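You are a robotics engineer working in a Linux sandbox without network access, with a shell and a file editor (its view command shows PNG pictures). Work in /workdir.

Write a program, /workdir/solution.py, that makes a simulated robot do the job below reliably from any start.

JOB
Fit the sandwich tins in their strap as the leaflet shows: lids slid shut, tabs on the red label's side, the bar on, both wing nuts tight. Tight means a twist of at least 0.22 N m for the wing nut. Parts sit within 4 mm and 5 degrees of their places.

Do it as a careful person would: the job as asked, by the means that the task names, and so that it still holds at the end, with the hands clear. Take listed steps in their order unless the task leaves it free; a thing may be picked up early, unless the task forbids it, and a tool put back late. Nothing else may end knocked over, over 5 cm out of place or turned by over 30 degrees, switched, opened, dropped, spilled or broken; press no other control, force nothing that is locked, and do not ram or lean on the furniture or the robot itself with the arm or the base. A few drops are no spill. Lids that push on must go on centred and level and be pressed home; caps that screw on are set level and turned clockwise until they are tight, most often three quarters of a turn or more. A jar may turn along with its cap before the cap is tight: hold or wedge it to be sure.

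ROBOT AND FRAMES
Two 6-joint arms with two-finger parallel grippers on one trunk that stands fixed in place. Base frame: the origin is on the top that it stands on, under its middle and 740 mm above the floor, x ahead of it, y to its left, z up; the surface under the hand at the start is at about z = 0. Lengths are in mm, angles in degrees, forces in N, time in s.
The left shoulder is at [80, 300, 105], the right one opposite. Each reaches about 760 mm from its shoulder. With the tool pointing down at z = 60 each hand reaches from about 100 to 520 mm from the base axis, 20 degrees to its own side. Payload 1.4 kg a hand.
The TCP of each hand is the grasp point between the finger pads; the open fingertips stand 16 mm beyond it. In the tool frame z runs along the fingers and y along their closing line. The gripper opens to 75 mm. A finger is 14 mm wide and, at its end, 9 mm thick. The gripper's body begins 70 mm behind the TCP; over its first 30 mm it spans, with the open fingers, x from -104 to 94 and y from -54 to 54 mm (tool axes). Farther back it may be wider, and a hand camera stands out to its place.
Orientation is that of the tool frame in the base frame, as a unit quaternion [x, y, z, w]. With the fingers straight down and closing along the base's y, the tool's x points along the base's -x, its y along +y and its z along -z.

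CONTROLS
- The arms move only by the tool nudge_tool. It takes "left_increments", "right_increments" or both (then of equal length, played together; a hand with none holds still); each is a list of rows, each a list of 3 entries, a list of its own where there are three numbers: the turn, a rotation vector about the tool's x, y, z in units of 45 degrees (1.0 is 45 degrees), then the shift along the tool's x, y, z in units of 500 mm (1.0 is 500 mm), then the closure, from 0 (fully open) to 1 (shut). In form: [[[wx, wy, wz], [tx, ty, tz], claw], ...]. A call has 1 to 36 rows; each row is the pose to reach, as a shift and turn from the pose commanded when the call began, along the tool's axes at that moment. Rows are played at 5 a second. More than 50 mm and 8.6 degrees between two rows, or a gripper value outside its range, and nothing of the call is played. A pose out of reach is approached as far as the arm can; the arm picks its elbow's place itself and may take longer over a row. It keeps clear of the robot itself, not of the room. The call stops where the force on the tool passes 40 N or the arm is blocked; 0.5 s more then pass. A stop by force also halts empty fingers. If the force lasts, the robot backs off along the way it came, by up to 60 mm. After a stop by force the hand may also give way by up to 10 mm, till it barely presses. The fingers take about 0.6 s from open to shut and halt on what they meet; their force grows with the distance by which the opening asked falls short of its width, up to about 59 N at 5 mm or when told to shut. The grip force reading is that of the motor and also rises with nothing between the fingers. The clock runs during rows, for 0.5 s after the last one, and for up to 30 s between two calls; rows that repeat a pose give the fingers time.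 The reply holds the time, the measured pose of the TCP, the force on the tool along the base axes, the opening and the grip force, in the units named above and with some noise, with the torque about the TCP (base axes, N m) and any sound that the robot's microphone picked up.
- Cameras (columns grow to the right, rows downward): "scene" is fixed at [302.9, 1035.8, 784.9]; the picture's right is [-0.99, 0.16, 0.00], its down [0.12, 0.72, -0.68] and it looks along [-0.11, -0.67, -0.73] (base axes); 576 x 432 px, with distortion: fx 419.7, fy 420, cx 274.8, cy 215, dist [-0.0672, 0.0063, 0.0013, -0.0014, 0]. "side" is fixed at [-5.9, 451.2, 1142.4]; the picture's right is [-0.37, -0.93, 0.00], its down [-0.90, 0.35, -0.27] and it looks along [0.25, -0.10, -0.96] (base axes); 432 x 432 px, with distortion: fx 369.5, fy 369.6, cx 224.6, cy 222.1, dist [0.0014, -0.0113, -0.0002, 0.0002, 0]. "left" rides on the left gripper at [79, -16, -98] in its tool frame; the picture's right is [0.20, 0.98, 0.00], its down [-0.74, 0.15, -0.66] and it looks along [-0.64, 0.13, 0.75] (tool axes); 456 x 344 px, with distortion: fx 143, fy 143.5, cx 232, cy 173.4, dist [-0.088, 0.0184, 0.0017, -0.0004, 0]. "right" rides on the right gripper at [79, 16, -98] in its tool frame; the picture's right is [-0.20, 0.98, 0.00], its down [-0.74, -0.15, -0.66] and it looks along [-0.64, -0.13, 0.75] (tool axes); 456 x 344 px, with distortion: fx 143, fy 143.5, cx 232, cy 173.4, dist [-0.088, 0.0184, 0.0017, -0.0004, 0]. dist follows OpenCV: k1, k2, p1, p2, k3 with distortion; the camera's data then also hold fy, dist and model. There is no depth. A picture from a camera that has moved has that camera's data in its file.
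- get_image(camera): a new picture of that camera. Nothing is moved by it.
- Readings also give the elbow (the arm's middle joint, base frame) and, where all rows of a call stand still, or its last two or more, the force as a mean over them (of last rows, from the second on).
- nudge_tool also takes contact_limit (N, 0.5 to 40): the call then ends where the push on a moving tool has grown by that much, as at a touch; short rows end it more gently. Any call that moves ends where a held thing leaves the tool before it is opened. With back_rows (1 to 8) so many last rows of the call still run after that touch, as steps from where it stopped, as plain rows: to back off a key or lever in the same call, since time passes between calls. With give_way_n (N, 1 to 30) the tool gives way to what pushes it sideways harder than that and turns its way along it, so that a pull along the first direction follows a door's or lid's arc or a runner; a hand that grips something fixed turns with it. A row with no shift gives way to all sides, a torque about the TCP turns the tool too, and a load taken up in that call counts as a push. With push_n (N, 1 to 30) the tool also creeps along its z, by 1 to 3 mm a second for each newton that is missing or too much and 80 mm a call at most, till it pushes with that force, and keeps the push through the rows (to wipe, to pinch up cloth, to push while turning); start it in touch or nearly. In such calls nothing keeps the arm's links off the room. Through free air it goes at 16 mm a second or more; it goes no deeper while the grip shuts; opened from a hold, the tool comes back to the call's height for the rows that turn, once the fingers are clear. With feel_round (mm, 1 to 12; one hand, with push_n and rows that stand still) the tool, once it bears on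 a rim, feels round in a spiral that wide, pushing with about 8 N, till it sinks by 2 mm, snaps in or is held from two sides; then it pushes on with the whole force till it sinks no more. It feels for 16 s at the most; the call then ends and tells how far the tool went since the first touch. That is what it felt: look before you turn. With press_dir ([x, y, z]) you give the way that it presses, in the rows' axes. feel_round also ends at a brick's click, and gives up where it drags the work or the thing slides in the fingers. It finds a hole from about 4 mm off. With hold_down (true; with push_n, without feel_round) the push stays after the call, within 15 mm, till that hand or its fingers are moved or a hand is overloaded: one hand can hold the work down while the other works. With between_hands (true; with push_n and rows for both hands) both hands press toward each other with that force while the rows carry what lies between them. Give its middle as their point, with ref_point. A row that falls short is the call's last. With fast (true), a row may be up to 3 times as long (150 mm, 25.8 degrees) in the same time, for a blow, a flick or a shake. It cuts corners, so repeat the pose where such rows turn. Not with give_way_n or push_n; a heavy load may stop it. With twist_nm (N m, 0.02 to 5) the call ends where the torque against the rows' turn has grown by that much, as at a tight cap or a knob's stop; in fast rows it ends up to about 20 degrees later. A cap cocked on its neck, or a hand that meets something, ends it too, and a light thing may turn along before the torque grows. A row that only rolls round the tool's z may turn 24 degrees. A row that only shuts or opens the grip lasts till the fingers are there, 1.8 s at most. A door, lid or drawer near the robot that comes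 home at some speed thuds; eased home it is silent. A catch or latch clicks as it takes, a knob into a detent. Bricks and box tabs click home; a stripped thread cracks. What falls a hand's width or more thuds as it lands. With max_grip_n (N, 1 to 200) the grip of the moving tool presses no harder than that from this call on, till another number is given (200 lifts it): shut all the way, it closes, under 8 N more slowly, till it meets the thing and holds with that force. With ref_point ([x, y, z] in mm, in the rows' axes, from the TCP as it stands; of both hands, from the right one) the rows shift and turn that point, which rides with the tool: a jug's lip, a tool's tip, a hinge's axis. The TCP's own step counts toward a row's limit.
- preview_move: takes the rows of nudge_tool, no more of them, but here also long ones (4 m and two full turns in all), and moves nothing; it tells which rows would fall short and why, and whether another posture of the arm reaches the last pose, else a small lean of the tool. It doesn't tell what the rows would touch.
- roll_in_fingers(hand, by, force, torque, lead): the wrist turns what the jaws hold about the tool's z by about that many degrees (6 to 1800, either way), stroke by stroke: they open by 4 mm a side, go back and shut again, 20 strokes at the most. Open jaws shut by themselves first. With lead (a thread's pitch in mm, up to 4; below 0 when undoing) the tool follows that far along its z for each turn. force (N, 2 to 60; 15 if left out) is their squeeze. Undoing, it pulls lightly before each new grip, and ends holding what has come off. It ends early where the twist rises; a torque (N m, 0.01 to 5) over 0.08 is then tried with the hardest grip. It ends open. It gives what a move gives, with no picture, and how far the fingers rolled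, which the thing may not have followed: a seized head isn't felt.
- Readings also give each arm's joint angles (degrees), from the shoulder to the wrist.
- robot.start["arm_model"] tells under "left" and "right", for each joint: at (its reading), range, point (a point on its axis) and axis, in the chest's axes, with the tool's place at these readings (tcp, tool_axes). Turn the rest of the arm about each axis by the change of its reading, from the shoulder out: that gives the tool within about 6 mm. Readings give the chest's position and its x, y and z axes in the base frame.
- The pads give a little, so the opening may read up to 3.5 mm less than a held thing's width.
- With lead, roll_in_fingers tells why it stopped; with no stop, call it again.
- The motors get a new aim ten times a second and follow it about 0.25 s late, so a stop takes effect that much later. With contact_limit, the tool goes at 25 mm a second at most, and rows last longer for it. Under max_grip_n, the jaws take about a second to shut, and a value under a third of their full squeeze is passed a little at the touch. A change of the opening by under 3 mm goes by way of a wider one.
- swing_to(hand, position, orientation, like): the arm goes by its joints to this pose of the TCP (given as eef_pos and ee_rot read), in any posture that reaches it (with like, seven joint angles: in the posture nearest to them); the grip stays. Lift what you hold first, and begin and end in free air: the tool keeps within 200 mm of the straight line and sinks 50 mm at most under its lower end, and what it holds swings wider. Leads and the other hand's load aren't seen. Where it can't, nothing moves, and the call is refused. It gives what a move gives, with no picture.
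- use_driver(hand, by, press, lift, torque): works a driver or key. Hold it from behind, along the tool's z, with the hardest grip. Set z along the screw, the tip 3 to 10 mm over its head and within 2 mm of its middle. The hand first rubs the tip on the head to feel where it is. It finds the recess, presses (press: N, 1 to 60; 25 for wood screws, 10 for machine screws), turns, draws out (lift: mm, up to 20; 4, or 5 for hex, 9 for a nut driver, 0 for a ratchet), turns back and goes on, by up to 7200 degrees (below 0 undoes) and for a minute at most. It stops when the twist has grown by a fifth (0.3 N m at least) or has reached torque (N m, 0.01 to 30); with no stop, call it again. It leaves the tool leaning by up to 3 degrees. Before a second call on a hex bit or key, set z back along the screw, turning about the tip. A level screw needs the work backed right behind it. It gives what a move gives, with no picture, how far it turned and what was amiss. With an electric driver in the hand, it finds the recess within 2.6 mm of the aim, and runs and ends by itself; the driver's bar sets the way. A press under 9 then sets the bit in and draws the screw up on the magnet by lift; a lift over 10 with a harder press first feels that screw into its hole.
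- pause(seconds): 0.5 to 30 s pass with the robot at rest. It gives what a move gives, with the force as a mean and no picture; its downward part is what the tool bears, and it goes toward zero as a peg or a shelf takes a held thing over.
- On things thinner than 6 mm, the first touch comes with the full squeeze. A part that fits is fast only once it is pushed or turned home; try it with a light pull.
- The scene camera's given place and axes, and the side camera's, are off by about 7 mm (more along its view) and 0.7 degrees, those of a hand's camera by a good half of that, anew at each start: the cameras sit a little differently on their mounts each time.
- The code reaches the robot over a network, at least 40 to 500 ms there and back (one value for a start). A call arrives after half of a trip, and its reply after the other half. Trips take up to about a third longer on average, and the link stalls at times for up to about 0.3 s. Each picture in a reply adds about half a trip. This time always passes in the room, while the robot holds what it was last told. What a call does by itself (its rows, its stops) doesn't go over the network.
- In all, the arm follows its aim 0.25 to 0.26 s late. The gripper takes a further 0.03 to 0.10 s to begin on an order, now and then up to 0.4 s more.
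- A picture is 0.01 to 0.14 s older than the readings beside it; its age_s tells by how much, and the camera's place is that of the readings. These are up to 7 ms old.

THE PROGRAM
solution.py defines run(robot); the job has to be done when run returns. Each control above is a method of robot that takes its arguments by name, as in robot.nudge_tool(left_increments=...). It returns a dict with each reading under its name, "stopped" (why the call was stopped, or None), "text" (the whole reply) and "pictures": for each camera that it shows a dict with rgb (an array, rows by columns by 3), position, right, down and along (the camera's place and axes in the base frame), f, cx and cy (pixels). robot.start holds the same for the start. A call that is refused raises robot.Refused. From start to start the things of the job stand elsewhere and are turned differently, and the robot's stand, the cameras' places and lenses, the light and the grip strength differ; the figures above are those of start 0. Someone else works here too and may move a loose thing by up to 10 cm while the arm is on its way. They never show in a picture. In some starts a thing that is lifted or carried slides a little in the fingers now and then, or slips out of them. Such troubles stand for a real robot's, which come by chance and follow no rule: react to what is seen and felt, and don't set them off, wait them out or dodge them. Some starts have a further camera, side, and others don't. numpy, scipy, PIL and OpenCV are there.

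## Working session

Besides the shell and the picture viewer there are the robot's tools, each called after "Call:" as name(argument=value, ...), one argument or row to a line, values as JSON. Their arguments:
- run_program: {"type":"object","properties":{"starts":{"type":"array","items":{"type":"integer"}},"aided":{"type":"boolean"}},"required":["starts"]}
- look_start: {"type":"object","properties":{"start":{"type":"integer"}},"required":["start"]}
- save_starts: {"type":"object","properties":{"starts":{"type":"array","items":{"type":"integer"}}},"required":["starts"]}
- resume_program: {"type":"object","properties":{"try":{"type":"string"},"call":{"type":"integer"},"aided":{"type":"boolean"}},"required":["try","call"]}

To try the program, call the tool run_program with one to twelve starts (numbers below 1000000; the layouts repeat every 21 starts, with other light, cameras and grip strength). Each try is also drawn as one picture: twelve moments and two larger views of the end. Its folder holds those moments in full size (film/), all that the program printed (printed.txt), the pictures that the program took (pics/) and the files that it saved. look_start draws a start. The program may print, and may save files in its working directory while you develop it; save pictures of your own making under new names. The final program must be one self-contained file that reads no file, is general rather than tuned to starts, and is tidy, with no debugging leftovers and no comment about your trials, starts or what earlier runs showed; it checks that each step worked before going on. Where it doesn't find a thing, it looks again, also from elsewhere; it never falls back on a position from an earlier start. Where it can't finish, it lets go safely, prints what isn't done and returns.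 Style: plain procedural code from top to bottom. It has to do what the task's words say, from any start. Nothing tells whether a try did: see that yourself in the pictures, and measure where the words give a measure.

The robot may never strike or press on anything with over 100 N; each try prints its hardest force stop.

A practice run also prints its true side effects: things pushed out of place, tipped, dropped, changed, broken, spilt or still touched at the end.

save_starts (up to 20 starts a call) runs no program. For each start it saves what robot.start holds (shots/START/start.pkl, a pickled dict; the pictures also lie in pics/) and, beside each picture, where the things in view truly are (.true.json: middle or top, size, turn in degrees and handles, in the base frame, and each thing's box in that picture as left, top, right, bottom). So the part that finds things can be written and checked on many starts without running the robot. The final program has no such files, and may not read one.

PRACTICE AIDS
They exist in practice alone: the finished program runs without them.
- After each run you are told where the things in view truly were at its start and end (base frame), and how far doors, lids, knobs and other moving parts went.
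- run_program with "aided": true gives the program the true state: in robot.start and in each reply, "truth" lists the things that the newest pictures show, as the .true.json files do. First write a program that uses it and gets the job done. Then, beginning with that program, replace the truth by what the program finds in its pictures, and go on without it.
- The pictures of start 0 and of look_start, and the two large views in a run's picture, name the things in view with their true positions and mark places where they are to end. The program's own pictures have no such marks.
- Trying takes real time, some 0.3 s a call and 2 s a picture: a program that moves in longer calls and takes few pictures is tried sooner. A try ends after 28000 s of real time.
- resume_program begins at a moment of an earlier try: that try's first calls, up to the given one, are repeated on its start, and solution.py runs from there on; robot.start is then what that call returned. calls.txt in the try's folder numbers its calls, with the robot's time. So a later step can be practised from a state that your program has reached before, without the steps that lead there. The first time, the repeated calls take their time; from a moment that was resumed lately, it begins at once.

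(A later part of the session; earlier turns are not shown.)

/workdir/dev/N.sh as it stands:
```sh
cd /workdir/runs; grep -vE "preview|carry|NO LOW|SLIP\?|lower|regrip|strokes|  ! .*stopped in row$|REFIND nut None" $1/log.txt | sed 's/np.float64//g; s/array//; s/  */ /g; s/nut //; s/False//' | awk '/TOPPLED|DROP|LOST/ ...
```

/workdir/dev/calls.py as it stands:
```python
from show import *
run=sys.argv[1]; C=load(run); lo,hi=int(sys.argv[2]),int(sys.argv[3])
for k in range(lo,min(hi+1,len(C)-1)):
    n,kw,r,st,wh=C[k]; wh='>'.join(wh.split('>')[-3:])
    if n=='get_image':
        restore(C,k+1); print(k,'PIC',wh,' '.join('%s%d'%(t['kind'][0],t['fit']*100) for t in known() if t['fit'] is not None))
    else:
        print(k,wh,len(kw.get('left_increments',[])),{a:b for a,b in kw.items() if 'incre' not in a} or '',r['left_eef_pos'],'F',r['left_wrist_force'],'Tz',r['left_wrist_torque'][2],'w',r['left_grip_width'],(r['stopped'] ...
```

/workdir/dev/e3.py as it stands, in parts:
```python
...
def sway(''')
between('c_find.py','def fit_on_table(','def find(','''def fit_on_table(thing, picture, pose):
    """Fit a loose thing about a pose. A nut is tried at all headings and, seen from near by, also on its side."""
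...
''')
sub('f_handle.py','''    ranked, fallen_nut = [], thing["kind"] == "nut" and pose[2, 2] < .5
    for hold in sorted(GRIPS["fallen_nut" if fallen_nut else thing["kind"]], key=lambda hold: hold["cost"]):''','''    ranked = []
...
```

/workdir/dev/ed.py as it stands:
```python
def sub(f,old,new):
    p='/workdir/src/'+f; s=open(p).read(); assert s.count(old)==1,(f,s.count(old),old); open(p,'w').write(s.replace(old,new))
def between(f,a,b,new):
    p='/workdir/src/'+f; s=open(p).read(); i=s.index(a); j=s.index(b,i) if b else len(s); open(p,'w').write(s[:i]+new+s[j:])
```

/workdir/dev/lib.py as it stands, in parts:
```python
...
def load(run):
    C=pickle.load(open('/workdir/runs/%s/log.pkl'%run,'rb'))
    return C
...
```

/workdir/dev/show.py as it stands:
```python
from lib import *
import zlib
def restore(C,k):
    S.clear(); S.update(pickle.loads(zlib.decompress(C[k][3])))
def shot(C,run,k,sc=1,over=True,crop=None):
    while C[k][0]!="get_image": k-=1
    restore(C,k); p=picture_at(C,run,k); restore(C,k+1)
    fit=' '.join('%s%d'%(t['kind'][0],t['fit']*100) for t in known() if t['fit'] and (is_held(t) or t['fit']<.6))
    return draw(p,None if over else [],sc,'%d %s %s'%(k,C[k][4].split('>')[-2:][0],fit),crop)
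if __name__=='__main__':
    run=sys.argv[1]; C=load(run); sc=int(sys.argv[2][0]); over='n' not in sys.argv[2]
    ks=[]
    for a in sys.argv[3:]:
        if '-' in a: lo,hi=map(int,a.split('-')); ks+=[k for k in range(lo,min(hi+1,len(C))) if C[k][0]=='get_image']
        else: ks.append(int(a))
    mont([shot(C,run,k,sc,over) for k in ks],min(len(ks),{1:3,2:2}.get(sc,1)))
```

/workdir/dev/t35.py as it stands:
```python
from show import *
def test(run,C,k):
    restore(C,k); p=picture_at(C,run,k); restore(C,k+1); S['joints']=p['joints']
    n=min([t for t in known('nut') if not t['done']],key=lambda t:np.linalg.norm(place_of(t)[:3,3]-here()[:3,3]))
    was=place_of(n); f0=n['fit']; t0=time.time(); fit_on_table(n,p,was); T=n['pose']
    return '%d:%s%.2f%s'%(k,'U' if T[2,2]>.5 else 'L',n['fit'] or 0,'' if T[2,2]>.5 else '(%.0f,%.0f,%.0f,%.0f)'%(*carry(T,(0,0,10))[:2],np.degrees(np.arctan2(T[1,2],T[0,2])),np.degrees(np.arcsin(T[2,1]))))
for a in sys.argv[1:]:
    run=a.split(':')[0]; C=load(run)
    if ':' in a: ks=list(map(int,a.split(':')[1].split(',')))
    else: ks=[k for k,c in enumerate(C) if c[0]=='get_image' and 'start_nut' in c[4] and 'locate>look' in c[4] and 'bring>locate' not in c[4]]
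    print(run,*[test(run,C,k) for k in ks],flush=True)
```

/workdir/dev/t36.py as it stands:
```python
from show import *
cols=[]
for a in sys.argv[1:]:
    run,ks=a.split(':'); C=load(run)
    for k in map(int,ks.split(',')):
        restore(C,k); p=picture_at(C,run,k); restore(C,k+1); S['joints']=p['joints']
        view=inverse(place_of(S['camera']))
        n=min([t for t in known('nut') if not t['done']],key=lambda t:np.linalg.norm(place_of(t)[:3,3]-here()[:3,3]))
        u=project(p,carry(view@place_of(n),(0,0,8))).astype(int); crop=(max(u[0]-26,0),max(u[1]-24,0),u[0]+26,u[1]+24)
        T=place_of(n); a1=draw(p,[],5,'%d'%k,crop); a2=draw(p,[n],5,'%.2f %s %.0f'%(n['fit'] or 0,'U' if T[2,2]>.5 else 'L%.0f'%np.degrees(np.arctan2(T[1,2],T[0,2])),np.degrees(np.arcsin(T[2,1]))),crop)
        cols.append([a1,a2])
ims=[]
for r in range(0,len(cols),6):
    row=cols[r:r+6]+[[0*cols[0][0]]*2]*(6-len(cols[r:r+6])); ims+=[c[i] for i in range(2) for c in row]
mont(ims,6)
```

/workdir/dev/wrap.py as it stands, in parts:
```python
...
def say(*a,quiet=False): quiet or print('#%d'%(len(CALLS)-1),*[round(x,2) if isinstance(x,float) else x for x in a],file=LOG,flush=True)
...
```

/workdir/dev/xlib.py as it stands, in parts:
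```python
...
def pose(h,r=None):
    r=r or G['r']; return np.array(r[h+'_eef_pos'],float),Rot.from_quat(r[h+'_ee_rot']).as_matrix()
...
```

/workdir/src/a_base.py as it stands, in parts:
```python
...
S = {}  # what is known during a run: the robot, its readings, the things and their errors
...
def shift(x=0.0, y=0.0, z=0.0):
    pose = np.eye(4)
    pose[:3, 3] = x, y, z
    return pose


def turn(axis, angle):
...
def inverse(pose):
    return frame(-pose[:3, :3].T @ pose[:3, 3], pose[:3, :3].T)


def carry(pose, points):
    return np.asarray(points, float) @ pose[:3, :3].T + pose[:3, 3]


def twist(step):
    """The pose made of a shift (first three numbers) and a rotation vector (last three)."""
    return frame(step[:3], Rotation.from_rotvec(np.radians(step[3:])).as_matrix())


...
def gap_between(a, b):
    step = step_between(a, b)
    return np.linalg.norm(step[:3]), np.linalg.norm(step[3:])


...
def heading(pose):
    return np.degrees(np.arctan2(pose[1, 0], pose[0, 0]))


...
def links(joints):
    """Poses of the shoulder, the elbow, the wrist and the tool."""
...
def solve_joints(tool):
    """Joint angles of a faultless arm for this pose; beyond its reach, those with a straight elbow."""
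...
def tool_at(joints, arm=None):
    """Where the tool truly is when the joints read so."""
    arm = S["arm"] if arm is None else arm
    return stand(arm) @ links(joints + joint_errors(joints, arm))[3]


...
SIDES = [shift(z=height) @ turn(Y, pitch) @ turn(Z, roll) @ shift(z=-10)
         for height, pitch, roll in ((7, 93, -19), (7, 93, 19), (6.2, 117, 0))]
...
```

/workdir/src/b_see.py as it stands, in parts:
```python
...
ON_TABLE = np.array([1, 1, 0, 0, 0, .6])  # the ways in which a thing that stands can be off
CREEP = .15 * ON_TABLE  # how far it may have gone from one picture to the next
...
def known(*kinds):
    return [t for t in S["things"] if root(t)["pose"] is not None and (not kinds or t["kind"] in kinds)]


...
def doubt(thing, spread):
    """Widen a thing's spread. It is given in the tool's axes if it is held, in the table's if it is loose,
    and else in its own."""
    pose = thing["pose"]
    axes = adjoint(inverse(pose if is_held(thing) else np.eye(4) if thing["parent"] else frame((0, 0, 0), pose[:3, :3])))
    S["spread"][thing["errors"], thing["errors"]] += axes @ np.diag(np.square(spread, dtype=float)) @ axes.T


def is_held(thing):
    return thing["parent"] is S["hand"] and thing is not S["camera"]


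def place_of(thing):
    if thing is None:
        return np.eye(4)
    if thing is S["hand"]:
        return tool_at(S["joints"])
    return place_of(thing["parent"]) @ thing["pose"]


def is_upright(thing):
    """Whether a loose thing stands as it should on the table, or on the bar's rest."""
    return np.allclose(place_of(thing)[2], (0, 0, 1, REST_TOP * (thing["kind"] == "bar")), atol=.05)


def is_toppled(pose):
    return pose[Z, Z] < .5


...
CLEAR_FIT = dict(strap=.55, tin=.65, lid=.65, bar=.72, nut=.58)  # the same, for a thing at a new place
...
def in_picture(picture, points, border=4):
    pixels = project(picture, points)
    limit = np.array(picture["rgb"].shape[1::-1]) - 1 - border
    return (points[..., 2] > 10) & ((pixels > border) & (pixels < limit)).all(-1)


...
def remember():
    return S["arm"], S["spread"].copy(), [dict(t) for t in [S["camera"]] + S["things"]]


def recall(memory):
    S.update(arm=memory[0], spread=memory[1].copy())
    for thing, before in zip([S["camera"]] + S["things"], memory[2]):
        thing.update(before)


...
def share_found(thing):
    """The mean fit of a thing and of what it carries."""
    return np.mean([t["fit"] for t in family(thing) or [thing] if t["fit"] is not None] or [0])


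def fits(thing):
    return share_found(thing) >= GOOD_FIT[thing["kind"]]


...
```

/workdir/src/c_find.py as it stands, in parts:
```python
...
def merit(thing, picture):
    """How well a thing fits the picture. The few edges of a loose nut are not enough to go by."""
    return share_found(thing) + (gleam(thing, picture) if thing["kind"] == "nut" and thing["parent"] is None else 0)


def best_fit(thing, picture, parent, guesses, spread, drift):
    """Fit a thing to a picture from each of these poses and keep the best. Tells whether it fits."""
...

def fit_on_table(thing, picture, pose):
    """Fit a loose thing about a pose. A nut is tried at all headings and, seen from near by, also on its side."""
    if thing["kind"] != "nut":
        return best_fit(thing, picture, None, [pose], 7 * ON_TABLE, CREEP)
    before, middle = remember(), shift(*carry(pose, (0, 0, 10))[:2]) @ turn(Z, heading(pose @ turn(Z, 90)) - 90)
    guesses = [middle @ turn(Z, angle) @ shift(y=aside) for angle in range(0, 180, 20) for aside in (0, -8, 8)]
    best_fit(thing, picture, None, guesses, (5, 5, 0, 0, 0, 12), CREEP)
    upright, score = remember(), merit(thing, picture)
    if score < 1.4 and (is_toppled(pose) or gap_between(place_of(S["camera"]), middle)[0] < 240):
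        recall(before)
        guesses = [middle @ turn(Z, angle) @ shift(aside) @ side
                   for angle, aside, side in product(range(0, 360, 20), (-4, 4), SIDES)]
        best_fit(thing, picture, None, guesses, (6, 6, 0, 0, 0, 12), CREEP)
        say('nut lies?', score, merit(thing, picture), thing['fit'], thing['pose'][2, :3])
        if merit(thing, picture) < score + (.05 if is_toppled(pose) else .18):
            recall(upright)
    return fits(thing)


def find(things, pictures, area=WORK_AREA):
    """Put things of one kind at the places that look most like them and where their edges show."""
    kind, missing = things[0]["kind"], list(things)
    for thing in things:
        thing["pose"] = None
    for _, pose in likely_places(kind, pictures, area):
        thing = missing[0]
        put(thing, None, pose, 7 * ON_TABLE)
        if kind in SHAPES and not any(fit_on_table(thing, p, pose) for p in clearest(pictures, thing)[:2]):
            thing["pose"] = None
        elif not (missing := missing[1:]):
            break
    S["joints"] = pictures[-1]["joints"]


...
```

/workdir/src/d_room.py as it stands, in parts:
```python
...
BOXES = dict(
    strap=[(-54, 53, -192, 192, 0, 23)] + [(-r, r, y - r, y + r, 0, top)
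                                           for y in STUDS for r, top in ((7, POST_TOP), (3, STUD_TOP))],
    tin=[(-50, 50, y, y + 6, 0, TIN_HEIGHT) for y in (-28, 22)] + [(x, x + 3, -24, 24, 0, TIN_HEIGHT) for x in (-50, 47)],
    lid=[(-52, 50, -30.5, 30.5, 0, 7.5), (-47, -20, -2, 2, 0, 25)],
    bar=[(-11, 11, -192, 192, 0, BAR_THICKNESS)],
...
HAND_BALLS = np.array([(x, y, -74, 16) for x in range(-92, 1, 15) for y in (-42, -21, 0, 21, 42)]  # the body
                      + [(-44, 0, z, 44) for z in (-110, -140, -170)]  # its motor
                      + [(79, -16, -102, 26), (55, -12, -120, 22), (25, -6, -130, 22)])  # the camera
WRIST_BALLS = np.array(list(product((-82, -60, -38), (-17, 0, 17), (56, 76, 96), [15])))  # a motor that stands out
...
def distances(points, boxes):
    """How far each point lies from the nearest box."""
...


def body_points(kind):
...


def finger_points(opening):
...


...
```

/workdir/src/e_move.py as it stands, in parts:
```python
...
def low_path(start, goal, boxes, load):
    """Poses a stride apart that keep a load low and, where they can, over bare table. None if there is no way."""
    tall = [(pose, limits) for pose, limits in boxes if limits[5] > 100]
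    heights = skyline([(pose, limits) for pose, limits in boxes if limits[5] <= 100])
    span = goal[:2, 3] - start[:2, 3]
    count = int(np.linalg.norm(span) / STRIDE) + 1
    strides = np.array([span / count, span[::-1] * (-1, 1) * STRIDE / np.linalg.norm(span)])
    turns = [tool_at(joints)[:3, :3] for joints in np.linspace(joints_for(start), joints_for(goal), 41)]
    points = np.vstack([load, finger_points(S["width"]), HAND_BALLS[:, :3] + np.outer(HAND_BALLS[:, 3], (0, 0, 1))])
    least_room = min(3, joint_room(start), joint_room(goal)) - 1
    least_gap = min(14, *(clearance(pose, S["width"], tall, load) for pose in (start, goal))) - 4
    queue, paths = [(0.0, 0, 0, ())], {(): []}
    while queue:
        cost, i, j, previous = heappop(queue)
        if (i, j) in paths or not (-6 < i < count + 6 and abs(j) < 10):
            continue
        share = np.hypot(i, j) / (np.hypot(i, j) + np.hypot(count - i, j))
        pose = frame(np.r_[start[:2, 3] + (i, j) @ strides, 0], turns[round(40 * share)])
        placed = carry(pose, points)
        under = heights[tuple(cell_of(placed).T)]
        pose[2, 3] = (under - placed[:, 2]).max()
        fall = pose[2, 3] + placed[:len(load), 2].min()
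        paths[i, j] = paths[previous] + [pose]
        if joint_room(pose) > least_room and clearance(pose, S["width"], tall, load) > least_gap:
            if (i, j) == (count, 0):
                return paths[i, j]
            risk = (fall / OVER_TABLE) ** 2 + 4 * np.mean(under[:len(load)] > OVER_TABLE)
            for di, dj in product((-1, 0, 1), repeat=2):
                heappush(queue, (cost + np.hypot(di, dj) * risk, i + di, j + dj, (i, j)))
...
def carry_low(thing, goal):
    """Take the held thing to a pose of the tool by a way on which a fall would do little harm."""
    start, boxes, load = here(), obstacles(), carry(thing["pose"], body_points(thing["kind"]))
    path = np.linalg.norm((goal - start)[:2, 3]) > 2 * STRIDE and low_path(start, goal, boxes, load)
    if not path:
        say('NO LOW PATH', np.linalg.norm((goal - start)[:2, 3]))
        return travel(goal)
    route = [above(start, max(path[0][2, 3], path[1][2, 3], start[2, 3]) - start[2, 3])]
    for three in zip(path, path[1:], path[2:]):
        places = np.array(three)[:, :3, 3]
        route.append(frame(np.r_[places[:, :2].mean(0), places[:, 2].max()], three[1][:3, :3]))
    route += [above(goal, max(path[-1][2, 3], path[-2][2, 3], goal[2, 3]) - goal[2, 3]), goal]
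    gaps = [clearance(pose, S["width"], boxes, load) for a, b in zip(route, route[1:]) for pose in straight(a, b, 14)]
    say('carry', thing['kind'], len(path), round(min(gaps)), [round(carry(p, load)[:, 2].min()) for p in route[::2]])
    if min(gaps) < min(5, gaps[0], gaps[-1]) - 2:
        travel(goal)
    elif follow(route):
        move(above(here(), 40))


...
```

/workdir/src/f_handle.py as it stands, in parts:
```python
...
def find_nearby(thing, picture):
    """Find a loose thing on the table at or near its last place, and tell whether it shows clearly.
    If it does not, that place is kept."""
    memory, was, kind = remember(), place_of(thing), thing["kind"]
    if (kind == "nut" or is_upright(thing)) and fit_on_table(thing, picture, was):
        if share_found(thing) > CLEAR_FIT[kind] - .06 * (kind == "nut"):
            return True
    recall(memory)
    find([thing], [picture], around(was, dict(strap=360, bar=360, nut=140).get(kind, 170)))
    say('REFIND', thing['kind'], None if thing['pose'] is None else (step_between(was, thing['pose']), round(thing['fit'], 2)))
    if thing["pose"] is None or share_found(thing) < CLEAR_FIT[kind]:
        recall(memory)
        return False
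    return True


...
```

```bash
cd /workdir/dev; export OMP_NUM_THREADS=1; sed -i 's/u\[0\]-26,0),max(u\[1\]-24,0),u\[0\]+26,u\[1\]+24/u[0]-32,0),max(u[1]-30,0),u[0]+32,u[1]+30/; s/draw(p,\[\],5/draw(p,[],4/; s/draw(p,\[n\],5/draw(p,[n],4/' t36.py; python t36.py 037_start5:181,184,187,190,202,214 037_start5:158,161,164 037_start2:85,97,100; bash N.sh 037_start8; bash N.sh 037_start10
```

```text
#42 TOPPLED [193.5 190.4] | #44 lies? 0.79 1.37 0.64 [-0.9 0. -0.5] | #44 FOUND [196.4 199.7 10.7 -80.3 94.2 49.2] -0.45 0.64 | #44 plan 156 [(0, 35, 0, )] | #56 grip [ 0.9 -0.3 0.6 -0.1 -0. 0.3] 0.66 [-0.2, 0.5, 0.4] | #59 held 33.6 [ 0.6 -0. 0.3 0.1 0.2 0.2] 0.72 | #61 TOPPLED [107.1 464.8] | #63 lies? 0.72 1.47 0.67 [-0.9 0. -0.5] | #63 FOUND [112.6 460.4 10.7 59.2 105. -36.3] -0.45 0.67 | #63 plan 168 [(160, 34.5, 75, True)] | #68 lies? 0.89 1.43 0.73 [-0.9 0. -0.5] | #75 grip [-0.6 0. -0.4 0.3 -0.3 -0.4] 0.65 [0.0, 2.4, 4.5] | #78 held 32.1 [ 0.1 -0.1 0.2 0.1 0.3 0.1] 0.75 | #86 lies? 1.24 1.21 0.59 [-0.9 0.3 -0.1] | #86 plan 252 [(0, 35, 0, )] | #96 grip [ 0.1 -0.8 0.4 0.1 0.1 -0.3] 0.64 [0.1, -1.3, 1.0] | #99 held 33.9 [ 0.1 -0. 0.1 0.1 -0.2 -1.1] 0.67 | #114 plan 171 [(152, 34.5, 75, True)] | #115 ROUTE -0.36 [(14.024069774512169), (8.841523048051407)] | #118 lies? 0.9 1.53 0.74 [-0.9 -0. -0.5] | #125 grip [ 0.5 0.5 -2.1 -0. 0.4 0.3] 0.63 [-2.3, -0.7, 2.0] | #128 held 30.5 [-0.3 -0. -0. 0. -0.2 1.2] 0.59 | #135 lies? 1.23 1.18 0.52 [-0.9 0.3 -0.1] | #135 plan 252 [(0, 35, 0, )] | #145 grip [-0.1 -0.3 -0.4 -0.2 0.2 0.2] 0.59 [-0.7, 0.0, 0.8] | #148 held 33.7 [ 0. -0. 0.1 0. -0. -0.4] 0.69 | 
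#42 TOPPLED [300.2 28. ] | #44 lies? 0.5 0.95 0.55 [-0.9 -0.3 -0.1] | #44 FOUND [307.5 19.4 7.5 -65.5 69.2 37.4] -0.05 0.55 | #44 plan 134 [(0, 35, 0, )] | #47 REFIND lid None | #47 REFIND lid None | #50 REFIND lid None | #50 REFIND lid None | #52 REFIND lid None | #54 grip [ 0.1 -0.3 0.3 0.1 0.2 0.5] 0.64 [0.1, 0.1, 0.6] | #57 REFIND lid None | #57 REFIND lid None | #57 held 33.5 [ 0.4 -0. 0.2 -0.1 -0.1 1. ] 0.77 | #59 TOPPLED [195.4 445.8] | #61 lies? 0.58 1.11 0.49 [-0.9 0. -0.5] | #61 lies? 0.81 1.56 0.66 [-0.9 -0. -0.5] | #61 REFIND (([ -12.5, -0.1, 10.7, -147.1, 16.5, 90.2]), (0.66)) | #61 FOUND [ 183. 446.2 10.7 -146. 18.9 89.5] -0.45 0.66 | #61 plan 374 [(133, 34.5, 70, True)] | #64 lies? 0.9 1.35 0.71 [-0.9 0. -0.5] | #64 REFIND (([-12. , 24.2, 4.4, -83.2, 5.7, -6.4]), (0.71)) | #64 replan 27.41 83.67 | #64 plan 348 [(164, 34.5, 75, True)] | #67 lies? 0.86 1.61 0.71 [-0.9 0. -0.5] | #74 grip [-0.8 0. -0.3 0.4 0. 0.4] 0.69 [-0.3, 1.7, -1.3] | #77 held 33.3 [ 0.6 -0. 0.3 0. 0.7 0. ] 0.72 | #80 LOST 0.1 | #83 lies? 1.03 1.7 0.78 [-0.9 0. -0.5] | #83 REFIND (([ 51.9, -41.1, 10.7, 110.9, 69.9, -68. ]), (0.78)) | #83 plan 240 [(161, 34.5, 75, True)] | #86 lies? 0.7 1.32 0.61 [-0.9 0. -0.5] | #86 replan 13.74 154.04 | #86 plan 238 [(409, 34.5, 280, True)] | #90 lies? 1.07 1.41 0.64 [-0.9 0.3 -0.1] | #90 replan 12.03 140.97 | #90 plan 240 [(74, 34.5, 38, True)] | #94 lies? 0.89 1.33 0.65 [-0.9 0.3 -0.1] | #101 grip [-0.6 -0.5 -1.1 -0.4 0.1 0.1] 0.46 [-0.6, 1.6, -0.2] | #102 BAD WIDTH 2.5 34.5 | #105 lies? 1.08 0.91 0.47 [-0.9 0.3 -0.1] | #105 plan 248 [(78, 14.8, 50, True)] | #109 lies? 1.03 1.04 0.59 [-0.9 -0.3 -0.1] | #109 replan 3.49 14.74 | #109 plan 249 [(70, 14.8, 35, True)] | #112 lies? 1.01 1.14 0.75 [-0.9 0.3 -0.1] | #119 grip [ 0.7 0. -0.1 0.1 0.2 0.5] 0.68 [0.1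, 0.3, -0.1] | #122 held 13.6 [ 0.2 0.1 0. -0.2 -0. 0.1] 0.68 | #129 plan 250 [(0, 35, 0, )] | #139 grip [-0.4 0.5 0.4 -0.2 0.1 0.2] 0.58 [0.1, 1.1, 0.6] | #142 held 33.6 [ 0.4 0. 0.2 -0. 0.2 -1.3] 0.65 | #154 plan 190 [(153, 34.5, 75, True)] | #157 lies? 0.8 1.57 0.67 [-0.9 -0. -0.5] | #164 grip [-0.8 -1.1 -0.4 0.1 -0.3 0.2] 0.64 [0.2, 0.0, 0.5] | #167 held 32.1 [-0.2 -0. 0.1 0.1 0.1 0. ] 0.63 | #174 plan 250 [(0, 35, 0, )] | #184 grip [-0.4 -0.3 0.1 0.2 -0. 0.1] 0.58 [0.1, 0.5, 0.4] | #187 held 33.4 [ 0.1 -0.1 0.1 0.1 -0. -1.3] 0.65 | 
```

View /workdir/view/a.png

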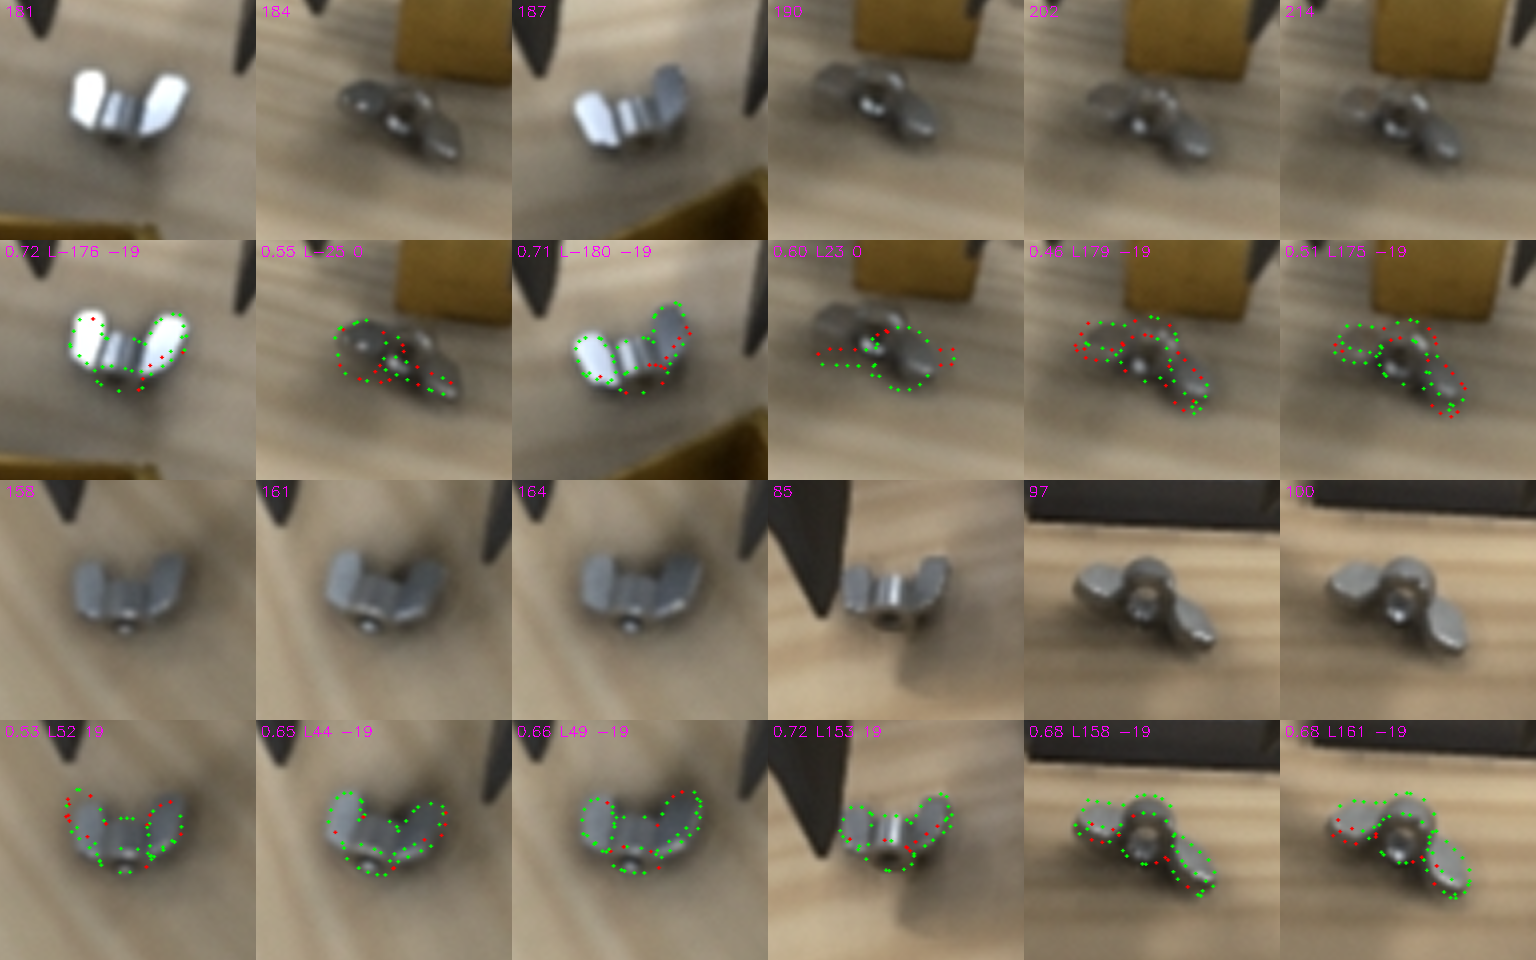

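```bash
cd /workdir/dev; cat > e5.py <<'E'
from ed import *
between('c_find.py','def fit_on_table(','def find(','''def fit_on_table(thing, picture, pose):
    """Fit a loose thing about a pose. A nut is tried at all headings and, seen from near by, also on its side;
    the way that it lay before is given the benefit of the doubt."""
    if thing["kind"] != "nut":
        return best_fit(thing, picture, None, [pose], 7 * ON_TABLE, CREEP)
    middle = shift(*carry(pose, (0, 0, 10))[:2]) @ turn(Z, heading(pose @ turn(Z, 90)) - 90)
    standing = [middle @ turn(Z, angle) @ shift(y=aside) for angle, aside in product(range(0, 180, 20), (0, -8, 8))]
    lying = [middle @ turn(Z, angle) @ shift(aside) @ side
             for angle, aside, side in product(range(0, 360, 20), (-4, 4), SIDES)]
    groups = [(standing, .18)] + [(lying, 0)] * int(gap_between(place_of(S["camera"]), middle)[0] < 240)
    before, results = remember(), []
    for guesses, bonus in [(lying[:6], .25), (standing, .05), (lying[6:], 0)] if is_toppled(pose) else groups:
        recall(before)
        best_fit(thing, picture, None, guesses, (5, 5, 0, 0, 0, 12), CREEP)
        results.append((merit(thing, picture) + bonus, remember()))
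        if results[-1][0] > 1.6:
            break
    recall(max(results, key=lambda result: result[0])[1])
    if len(results) > 1: say('nut lies?', *[round(r[0], 2) for r in results], thing['fit'], thing['pose'][2, :3])
    return fits(thing)


def shows_clearly(thing, picture):
    return share_found(thing) > CLEAR_FIT[thing["kind"]] or fits(thing) and merit(thing, picture) > 1


''')
sub('f_handle.py','''    if (kind == "nut" or is_upright(thing)) and fit_on_table(thing, picture, was):
        if share_found(thing) > CLEAR_FIT[kind] - .06 * (kind == "nut"):
            return True
''','''    if (kind == "nut" or is_upright(thing)) and fit_on_table(thing, picture, was) and shows_clearly(thing, picture):
        return True
''')
sub('f_handle.py','''    if thing["pose"] is None or share_found(thing) < CLEAR_FIT[kind]:''','''    if thing["pose"] is None or not shows_clearly(thing, picture):''')
E
python e5.py; export OMP_NUM_THREADS=1; cat > t42.py <<'E'
from show import *
C=load('037_start8'); last=None
for k,c in enumerate(C[:-1]):
    if c[0]!='get_image': continue
    restore(C,k+1); T=[t for t in known('tin') if np.linalg.norm(place_of(t)[:2,3]-(268,530))<40]
    if T and T[0]['fit']:
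        h=heading(T[0]['pose'])
        if last is None or abs(h-last[1])>1.5: print(last,k,round(h,1),T[0]['fit'])
        last=k,round(h,1)
E
python t42.py; sed -i 's/restore(C,k+1); S\[.joints.\]=p/restore(C,k+(len(sys.argv[0])<0)); S["joints"]=p/; s/was=place_of(n); f0/match(p); was=place_of(n); f0/' t35.py; python t35.py 037_start5:73,158,161,184,190,202,214 037_start2:85,94,97 037_start10:64,86,90
```

```text
None 29 -1.2 0.7989015749841485
(63, np.float64(-1.2)) 81 -5.2 0.8484228693900469
037_start5 73:U0.47 158:L0.53(106,482,54,19) 161:L0.53(107,481,52,-19) 184:L0.62(60,655,-75,-19) 190:L0.51(58,650,-180,-19) 202:L0.49(59,649,172,-19) 214:L0.47(59,650,175,-19)
037_start2 85:L0.34(201,454,-31,-19) 94:L0.75(179,450,154,-0) 97:L0.68(180,449,159,-19)
037_start10 64:U0.33 86:L0.56(210,120,-173,19) 90:L0.63(209,119,-172,19)
```

```bash
cd /workdir/dev; python calls.py 037_start8 63 82 | cut -c1-130; cat t31.py | head -30
```

```text
63 PIC topple>locate>look t83 t72 n67
64 pick>grasp>set_opening 4  [120.0, 451.4, 61.4] F [0.9, -0.2, -0.2] Tz 0.06 w 47.5 
65 pick>grasp>travel 36  [306.3, 386.8, 169.9] F [0.0, 0.7, 0.6] Tz 0.02 w 47.5 
66 pick>grasp>travel 36  [203.2, 219.5, 80.9] F [1.2, -0.3, 1.0] Tz -0.02 w 47.5 
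67 pick>grasp>travel 4  [201.5, 218.5, 51.3] F [0.0, 0.3, 0.9] Tz -0.03 w 47.5 
68 PIC grasp>locate>look s81 l80 l82 l82 l79 b82 n73
69 pick>grasp>move 1  [203.5, 215.8, 45.2] F [-1.3, -0.4, 0.5] Tz -0.01 w 47.5 
70 pick>grasp>ease 3 {'contact_limit': 6.0} [204.4, 216.2, 35.2] F [-0.5, 0.3, 0.1] Tz -0.02 w 47.5 
71 PIC pick>grasp>look s83 l76 l81 l80 l82 n68
72 pick>grasp>ease 3 {'contact_limit': 6.0} [204.0, 217.0, 25.9] F [0.3, 0.3, 1.3] Tz 0.05 w 47.5 
73 PIC pick>grasp>look s84 l78 l83 n66
74 pick>grasp>ease 2 {'contact_limit': 6.0} [203.3, 216.6, 19.6] F [0.0, 2.4, 4.5] Tz 0.07 w 47.5 
75 PIC pick>grasp>look s83 l79 n65
76 grasp>close_on>set_opening 4 {'max_grip_n': 65} [204.5, 215.4, 19.4] F [-0.4, -0.2, 2.7] Tz 0.01 w 32.1 
77 fetch>pick>move 2  [203.8, 214.9, 37.8] F [0.3, 0.0, -1.1] Tz 0.01 w 32.1 
78 PIC pick>see_held>look s83 l82 l76 b64 n74
79 fetch>set_down>carry_low 36  [150.6, 502.5, 52.8] F [0.1, -0.8, -0.6] Tz -0.04 w 32.0 
80 fetch>set_down>carry_low 6  [142.8, 540.1, 45.9] F [0.2, -1.2, 0.5] Tz -0.01 w 32.0 
81 PIC set_down>see_held>look s82 t74 t84 n75 n53
82 fetch>set_down>move 1  [142.9, 540.1, 41.5] F [0.3, -0.4, 1.4] Tz 0.04 w 32.0 
from show import *
run=sys.argv[1]; C=load(run); k=int(sys.argv[2])
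restore(C,k); st=place_of(S['strap'])
boxes=[(place_of(t),l) for t in family(S['strap']) for l in BOXES[t['kind']]]
o=links(S['aim'])[3]; rows=C[k][1]['left_increments']
for i,r in enumerate(rows):
    T=tool_at(solve_joints(o@twist(np.r_[np.array(r[1])*500,np.array(r[0])*45])))
    fp=finger_points(S['width']); d=distances(carry(T,fp),boxes); n=d.argmin()
    if d[n]<26: print(i,round(d[n]),np.round(fp[n]),np.round(carry(inverse(st)@T,fp[n])))
```

```bash
cd /workdir/dev; cat > t43.py <<'E'
from show import *
run=sys.argv[1]; C=load(run)
for k in map(int,sys.argv[2:]):
    restore(C,k); boxes=[(place_of(t),l) for t in known(*BOXES) if not is_held(t) and t['kind']!='nut' for l in BOXES[t['kind']]]
    o=links(S['aim'])[3]; rows=C[k][1]['left_increments']; out=[]
    for i,r in enumerate(rows):
        j=solve_joints(o@twist(np.r_[np.array(r[1])*500,np.array(r[0])*45])); T=tool_at(j); wr=links(solve_joints(T))[2]
        d=[distances(carry(T,finger_points(S['width'])),boxes)]+[distances(carry(p,b[:,:3]),boxes)-b[:,3] for p,b in ((T,HAND_BALLS),(wr,WRIST_BALLS))]
        n=int(np.argmin([x.min() for x in d]))
        if d[n].min()<22: out.append('%d:%s%s=%.0f@%s'%(i,'FHW'[n],HAND_BALLS[d[1].argmin(),:3] if n==1 else '',d[n].min(),T[:3,3].round()))
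    print(k,*out)
E
python t43.py 037_start8 61 62 64 65 66 79 80
```

```text
61
62
64
65
66 21:F=21@[140. 514.  71.] 22:F=18@[146. 513.  57.] 23:F=5@[151. 511.  42.] 24:F=-1@[157. 510.  27.] 25:F=-1@[163. 508.  13.] 26:H[-92 -42 -74]=-5@[170. 505.  -1.] 27:H[-92 -21 -74]=-10@[176. 503. -15.] 28:H[-92   0 -74]=-14@[183. 500. -29.] 29:H[-92   0 -74]=-18@[189. 497. -42.] 30:H[-92   0 -74]=-21@[196. 494. -55.] 31:H[-92  21 -74]=-24@[203. 491. -68.] 32:H[-92  21 -74]=-19@[209. 488. -81.] 33:H[-92  42 -74]=-19@[216. 484. -93.] 34:H[-92  42 -74]=-14@[ 223.  481. -104.] 35:H[-92  42 -74]=-6@[ 229.  477. -116.]
79 19:H[-92  42 -74]=18@[205. 375.  51.] 20:H[-92  42 -74]=10@[196. 383.  51.] 21:H[-92  42 -74]=5@[188. 391.  51.] 22:H[-92  42 -74]=3@[182. 396.  51.] 23:H[-92  42 -74]=13@[177. 402.  51.] 24:H[-92  21 -74]=21@[171. 407.  51.]
80
```

```bash
cd /workdir/dev; python - <<'E'
s=open('t43.py').read()
s=s.replace("o=links(S['aim'])[3];","o=last if C[k][4]==C[k-1][4] and len(C[k-1][1]['left_increments'])==36 else links(S['aim'])[3];")
s=s.replace("j=solve_joints(o@twist(np.r_[np.array(r[1])*500,np.array(r[0])*45]))","last=o@twist(np.r_[np.array(r[1])*500,np.array(r[0])*45]); j=solve_joints(last)")
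s=s.replace("if d[n].min()<22","if d[n].min()<30").replace("for t in known(*BOXES) if not is_held(t) and t['kind']!='nut'","for t in known('tin')")
open('t43.py','w').write(s)
E
python t43.py 037_start8 65 66 67 79 80; grep -E "^#(6[3-9]|7|8[01])" ../runs/037_start8/log.txt | grep -v preview | cut -c1-160 | grep -E "carry|ROUTE"
```

```text
65
66
67
79 18:H[-92  42 -74]=28@[210. 366.  48.] 19:H[-92  42 -74]=18@[205. 375.  51.] 20:H[-92  42 -74]=10@[196. 383.  51.] 21:H[-92  42 -74]=5@[188. 391.  51.] 22:H[-92  42 -74]=3@[182. 396.  51.] 23:H[-92  42 -74]=13@[177. 402.  51.] 24:H[-92  21 -74]=21@[171. 407.  51.] 25:H[-92   0 -74]=28@[166. 416.  52.] 26:F=30@[161. 425.  53.] 27:F=30@[159. 434.  54.] 28:F=26@[157. 443.  56.] 29:F=28@[157. 451.  55.]
80
#78 carry nut 18 3 [18, 20, 22, 23, 27, 28, 33, 33, 26, 20]
```

```bash
cd /workdir/dev; cat > e6.py <<'E'
from ed import *
sub('e_move.py','if min(gaps) < min(5, gaps[0], gaps[-1]) - 2:','if min(gaps) < min(9, gaps[0], gaps[-1]) - 2:')
sub('e_move.py','''    points = np.vstack([load, finger_points(S["width"]), HAND_BALLS[:, :3] + np.outer(HAND_BALLS[:, 3], (0, 0, 1))])
''','''    points = np.vstack([load, finger_points(S["width"]), HAND_BALLS[:, :3]])
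    radii = np.r_[np.zeros(len(points) - len(HAND_BALLS)), HAND_BALLS[:, 3]]
''')
sub('e_move.py','pose[2, 3] = (under - placed[:, 2]).max()','pose[2, 3] = (under + radii - placed[:, 2]).max()')
E
python e6.py; grep -hE "REFIND (lid|tin|bar|strap) \(" ../runs/02[24]*/log.txt /dev/null -H | sed 's/np.float64//g; s/array//; s/..\/runs\///; s/  */ /g; s/\/log.txt//' | cut -c1-110; python show.py 024_start129 1 174-183 
```

```text
022_start117:#101 REFIND tin (([35.8, 20.9, 0. , 0. , 0. , -0.1]), (0.82))
022_start121:#145 REFIND lid (([-90.1, 27.1, 0. , 0. , 0. , -3.5]), (0.86))
022_start124:#297 REFIND lid (([28.3, -5.7, 0. , 0. , 0. , -0.2]), (0.86))
024_start126:#250 REFIND bar (([ -98.7, -220. , 0. , -0. , 0. , 128.1]), (0.6))
024_start127:#287 REFIND strap (([ 12.5, 216.9, -0. , -0. , 0. , -17. ]), (0.75))
024_start128:#56 REFIND tin (([-43.5, -55. , -0. , -0. , -0. , -0.1]), (0.68))
024_start129:#177 REFIND lid (([ -77.9, -152.2, 0. , -0. , -0. , -172.4]), (0.74))
024_start129:#180 REFIND lid (([ -22.2, -118.6, 0. , 0. , 0. , 179. ]), (0.7))
024_start129:#237 REFIND lid (([ -6.7, -50.5, 0. , 0. , 0. , 4. ]), (0.85))
024_start132:#204 REFIND lid (([29.6, -6.5, 0. , 0. , 0. , -4.9]), (0.86))
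024_start132:#277 REFIND lid (([31.5, 59.4, -0. , 0. , 0. , -1.4]), (0.86))
024_start133:#476 REFIND strap (([ 30.6, 135.6, 0. , 0. , 0. , -13.5]), (0.61))
024_start137:#284 REFIND lid (([ 39.4, -88.3, -0. , -0. , 0. , -9.3]), (0.8))
```

View /workdir/view/a.png

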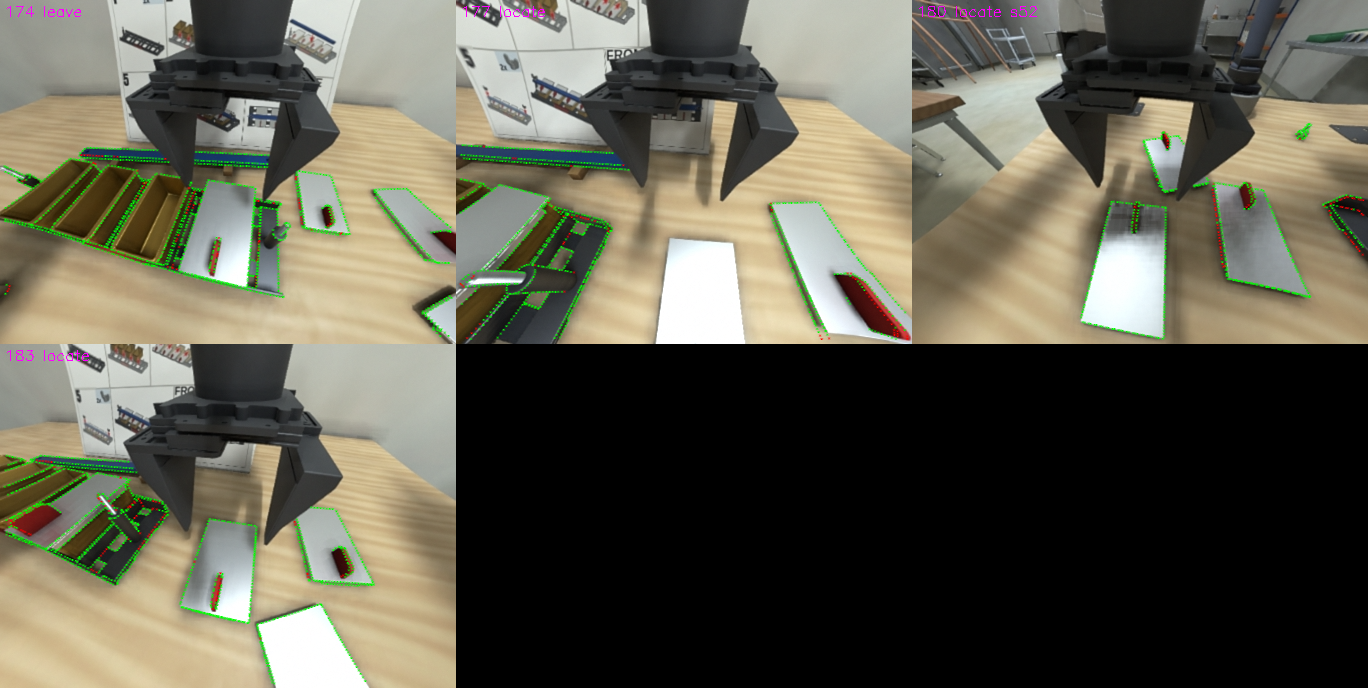

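```bash
cd /workdir/dev; cat > e7.py <<'E'
from ed import *
sub('f_handle.py','''    if thing["pose"] is None or not shows_clearly(thing, picture):
        recall(memory)
        return False
    return True
''','''    if thing["pose"] is not None and shows_clearly(thing, picture):
        points = carry(inverse(place_of(S["camera"])) @ place_of(thing), body_points(kind))
        if in_picture(picture, points).mean() > .7:
            return True
    recall(memory)
    return False
''')
E
python e7.py; export OMP_NUM_THREADS=1; head -30 t11.py; cd ..; cp -r src src_v5; python dev/build.py y4.py
```

```text
from t9 import *
for s in map(int,sys.argv[1:]):
    stage(s); line='%2d'%s; t0=time.time(); st=S['strap']
    for t,p in zip(known('tin'),POCKETS): put(t,st,shift(0,p,2),np.zeros(6))
    for t,p in zip(known('lid'),known('tin')): put(t,p,shift(z=LID_SEAT),np.zeros(6))
    bar=known('bar')[0]
    if abs(off_by(bar, place_of(st))[5])>90: bar['pose']=bar['pose']@turn(Z,180)
    try: line+=desc(bar,*plan_pick(bar,lambda h:[on(st,0,0,z)@h for z in(87,52)]))
    except Trouble: line+=' XXX'
    put(bar,st,shift(z=POST_TOP),np.zeros(6))
    for stud,t in zip(STUDS,sorted(known("nut"),key=lambda n:off_by(n,place_of(st))[1])):
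        try:
            line+=desc(t,*plan_pick(t,lambda h:[over_stud(stud,z,0,h) for z in(87,67)]))
            l,g=plan_strokes(t,stud); line+=' [%d %d]'%(l,g[0]['cost'])
        except Trouble as e: line+=' XXX '+str(e)
        put(t,st,shift(0,stud,60),np.zeros(6))
    print(line,'%.1f'%(time.time()-t0),flush=True)
```

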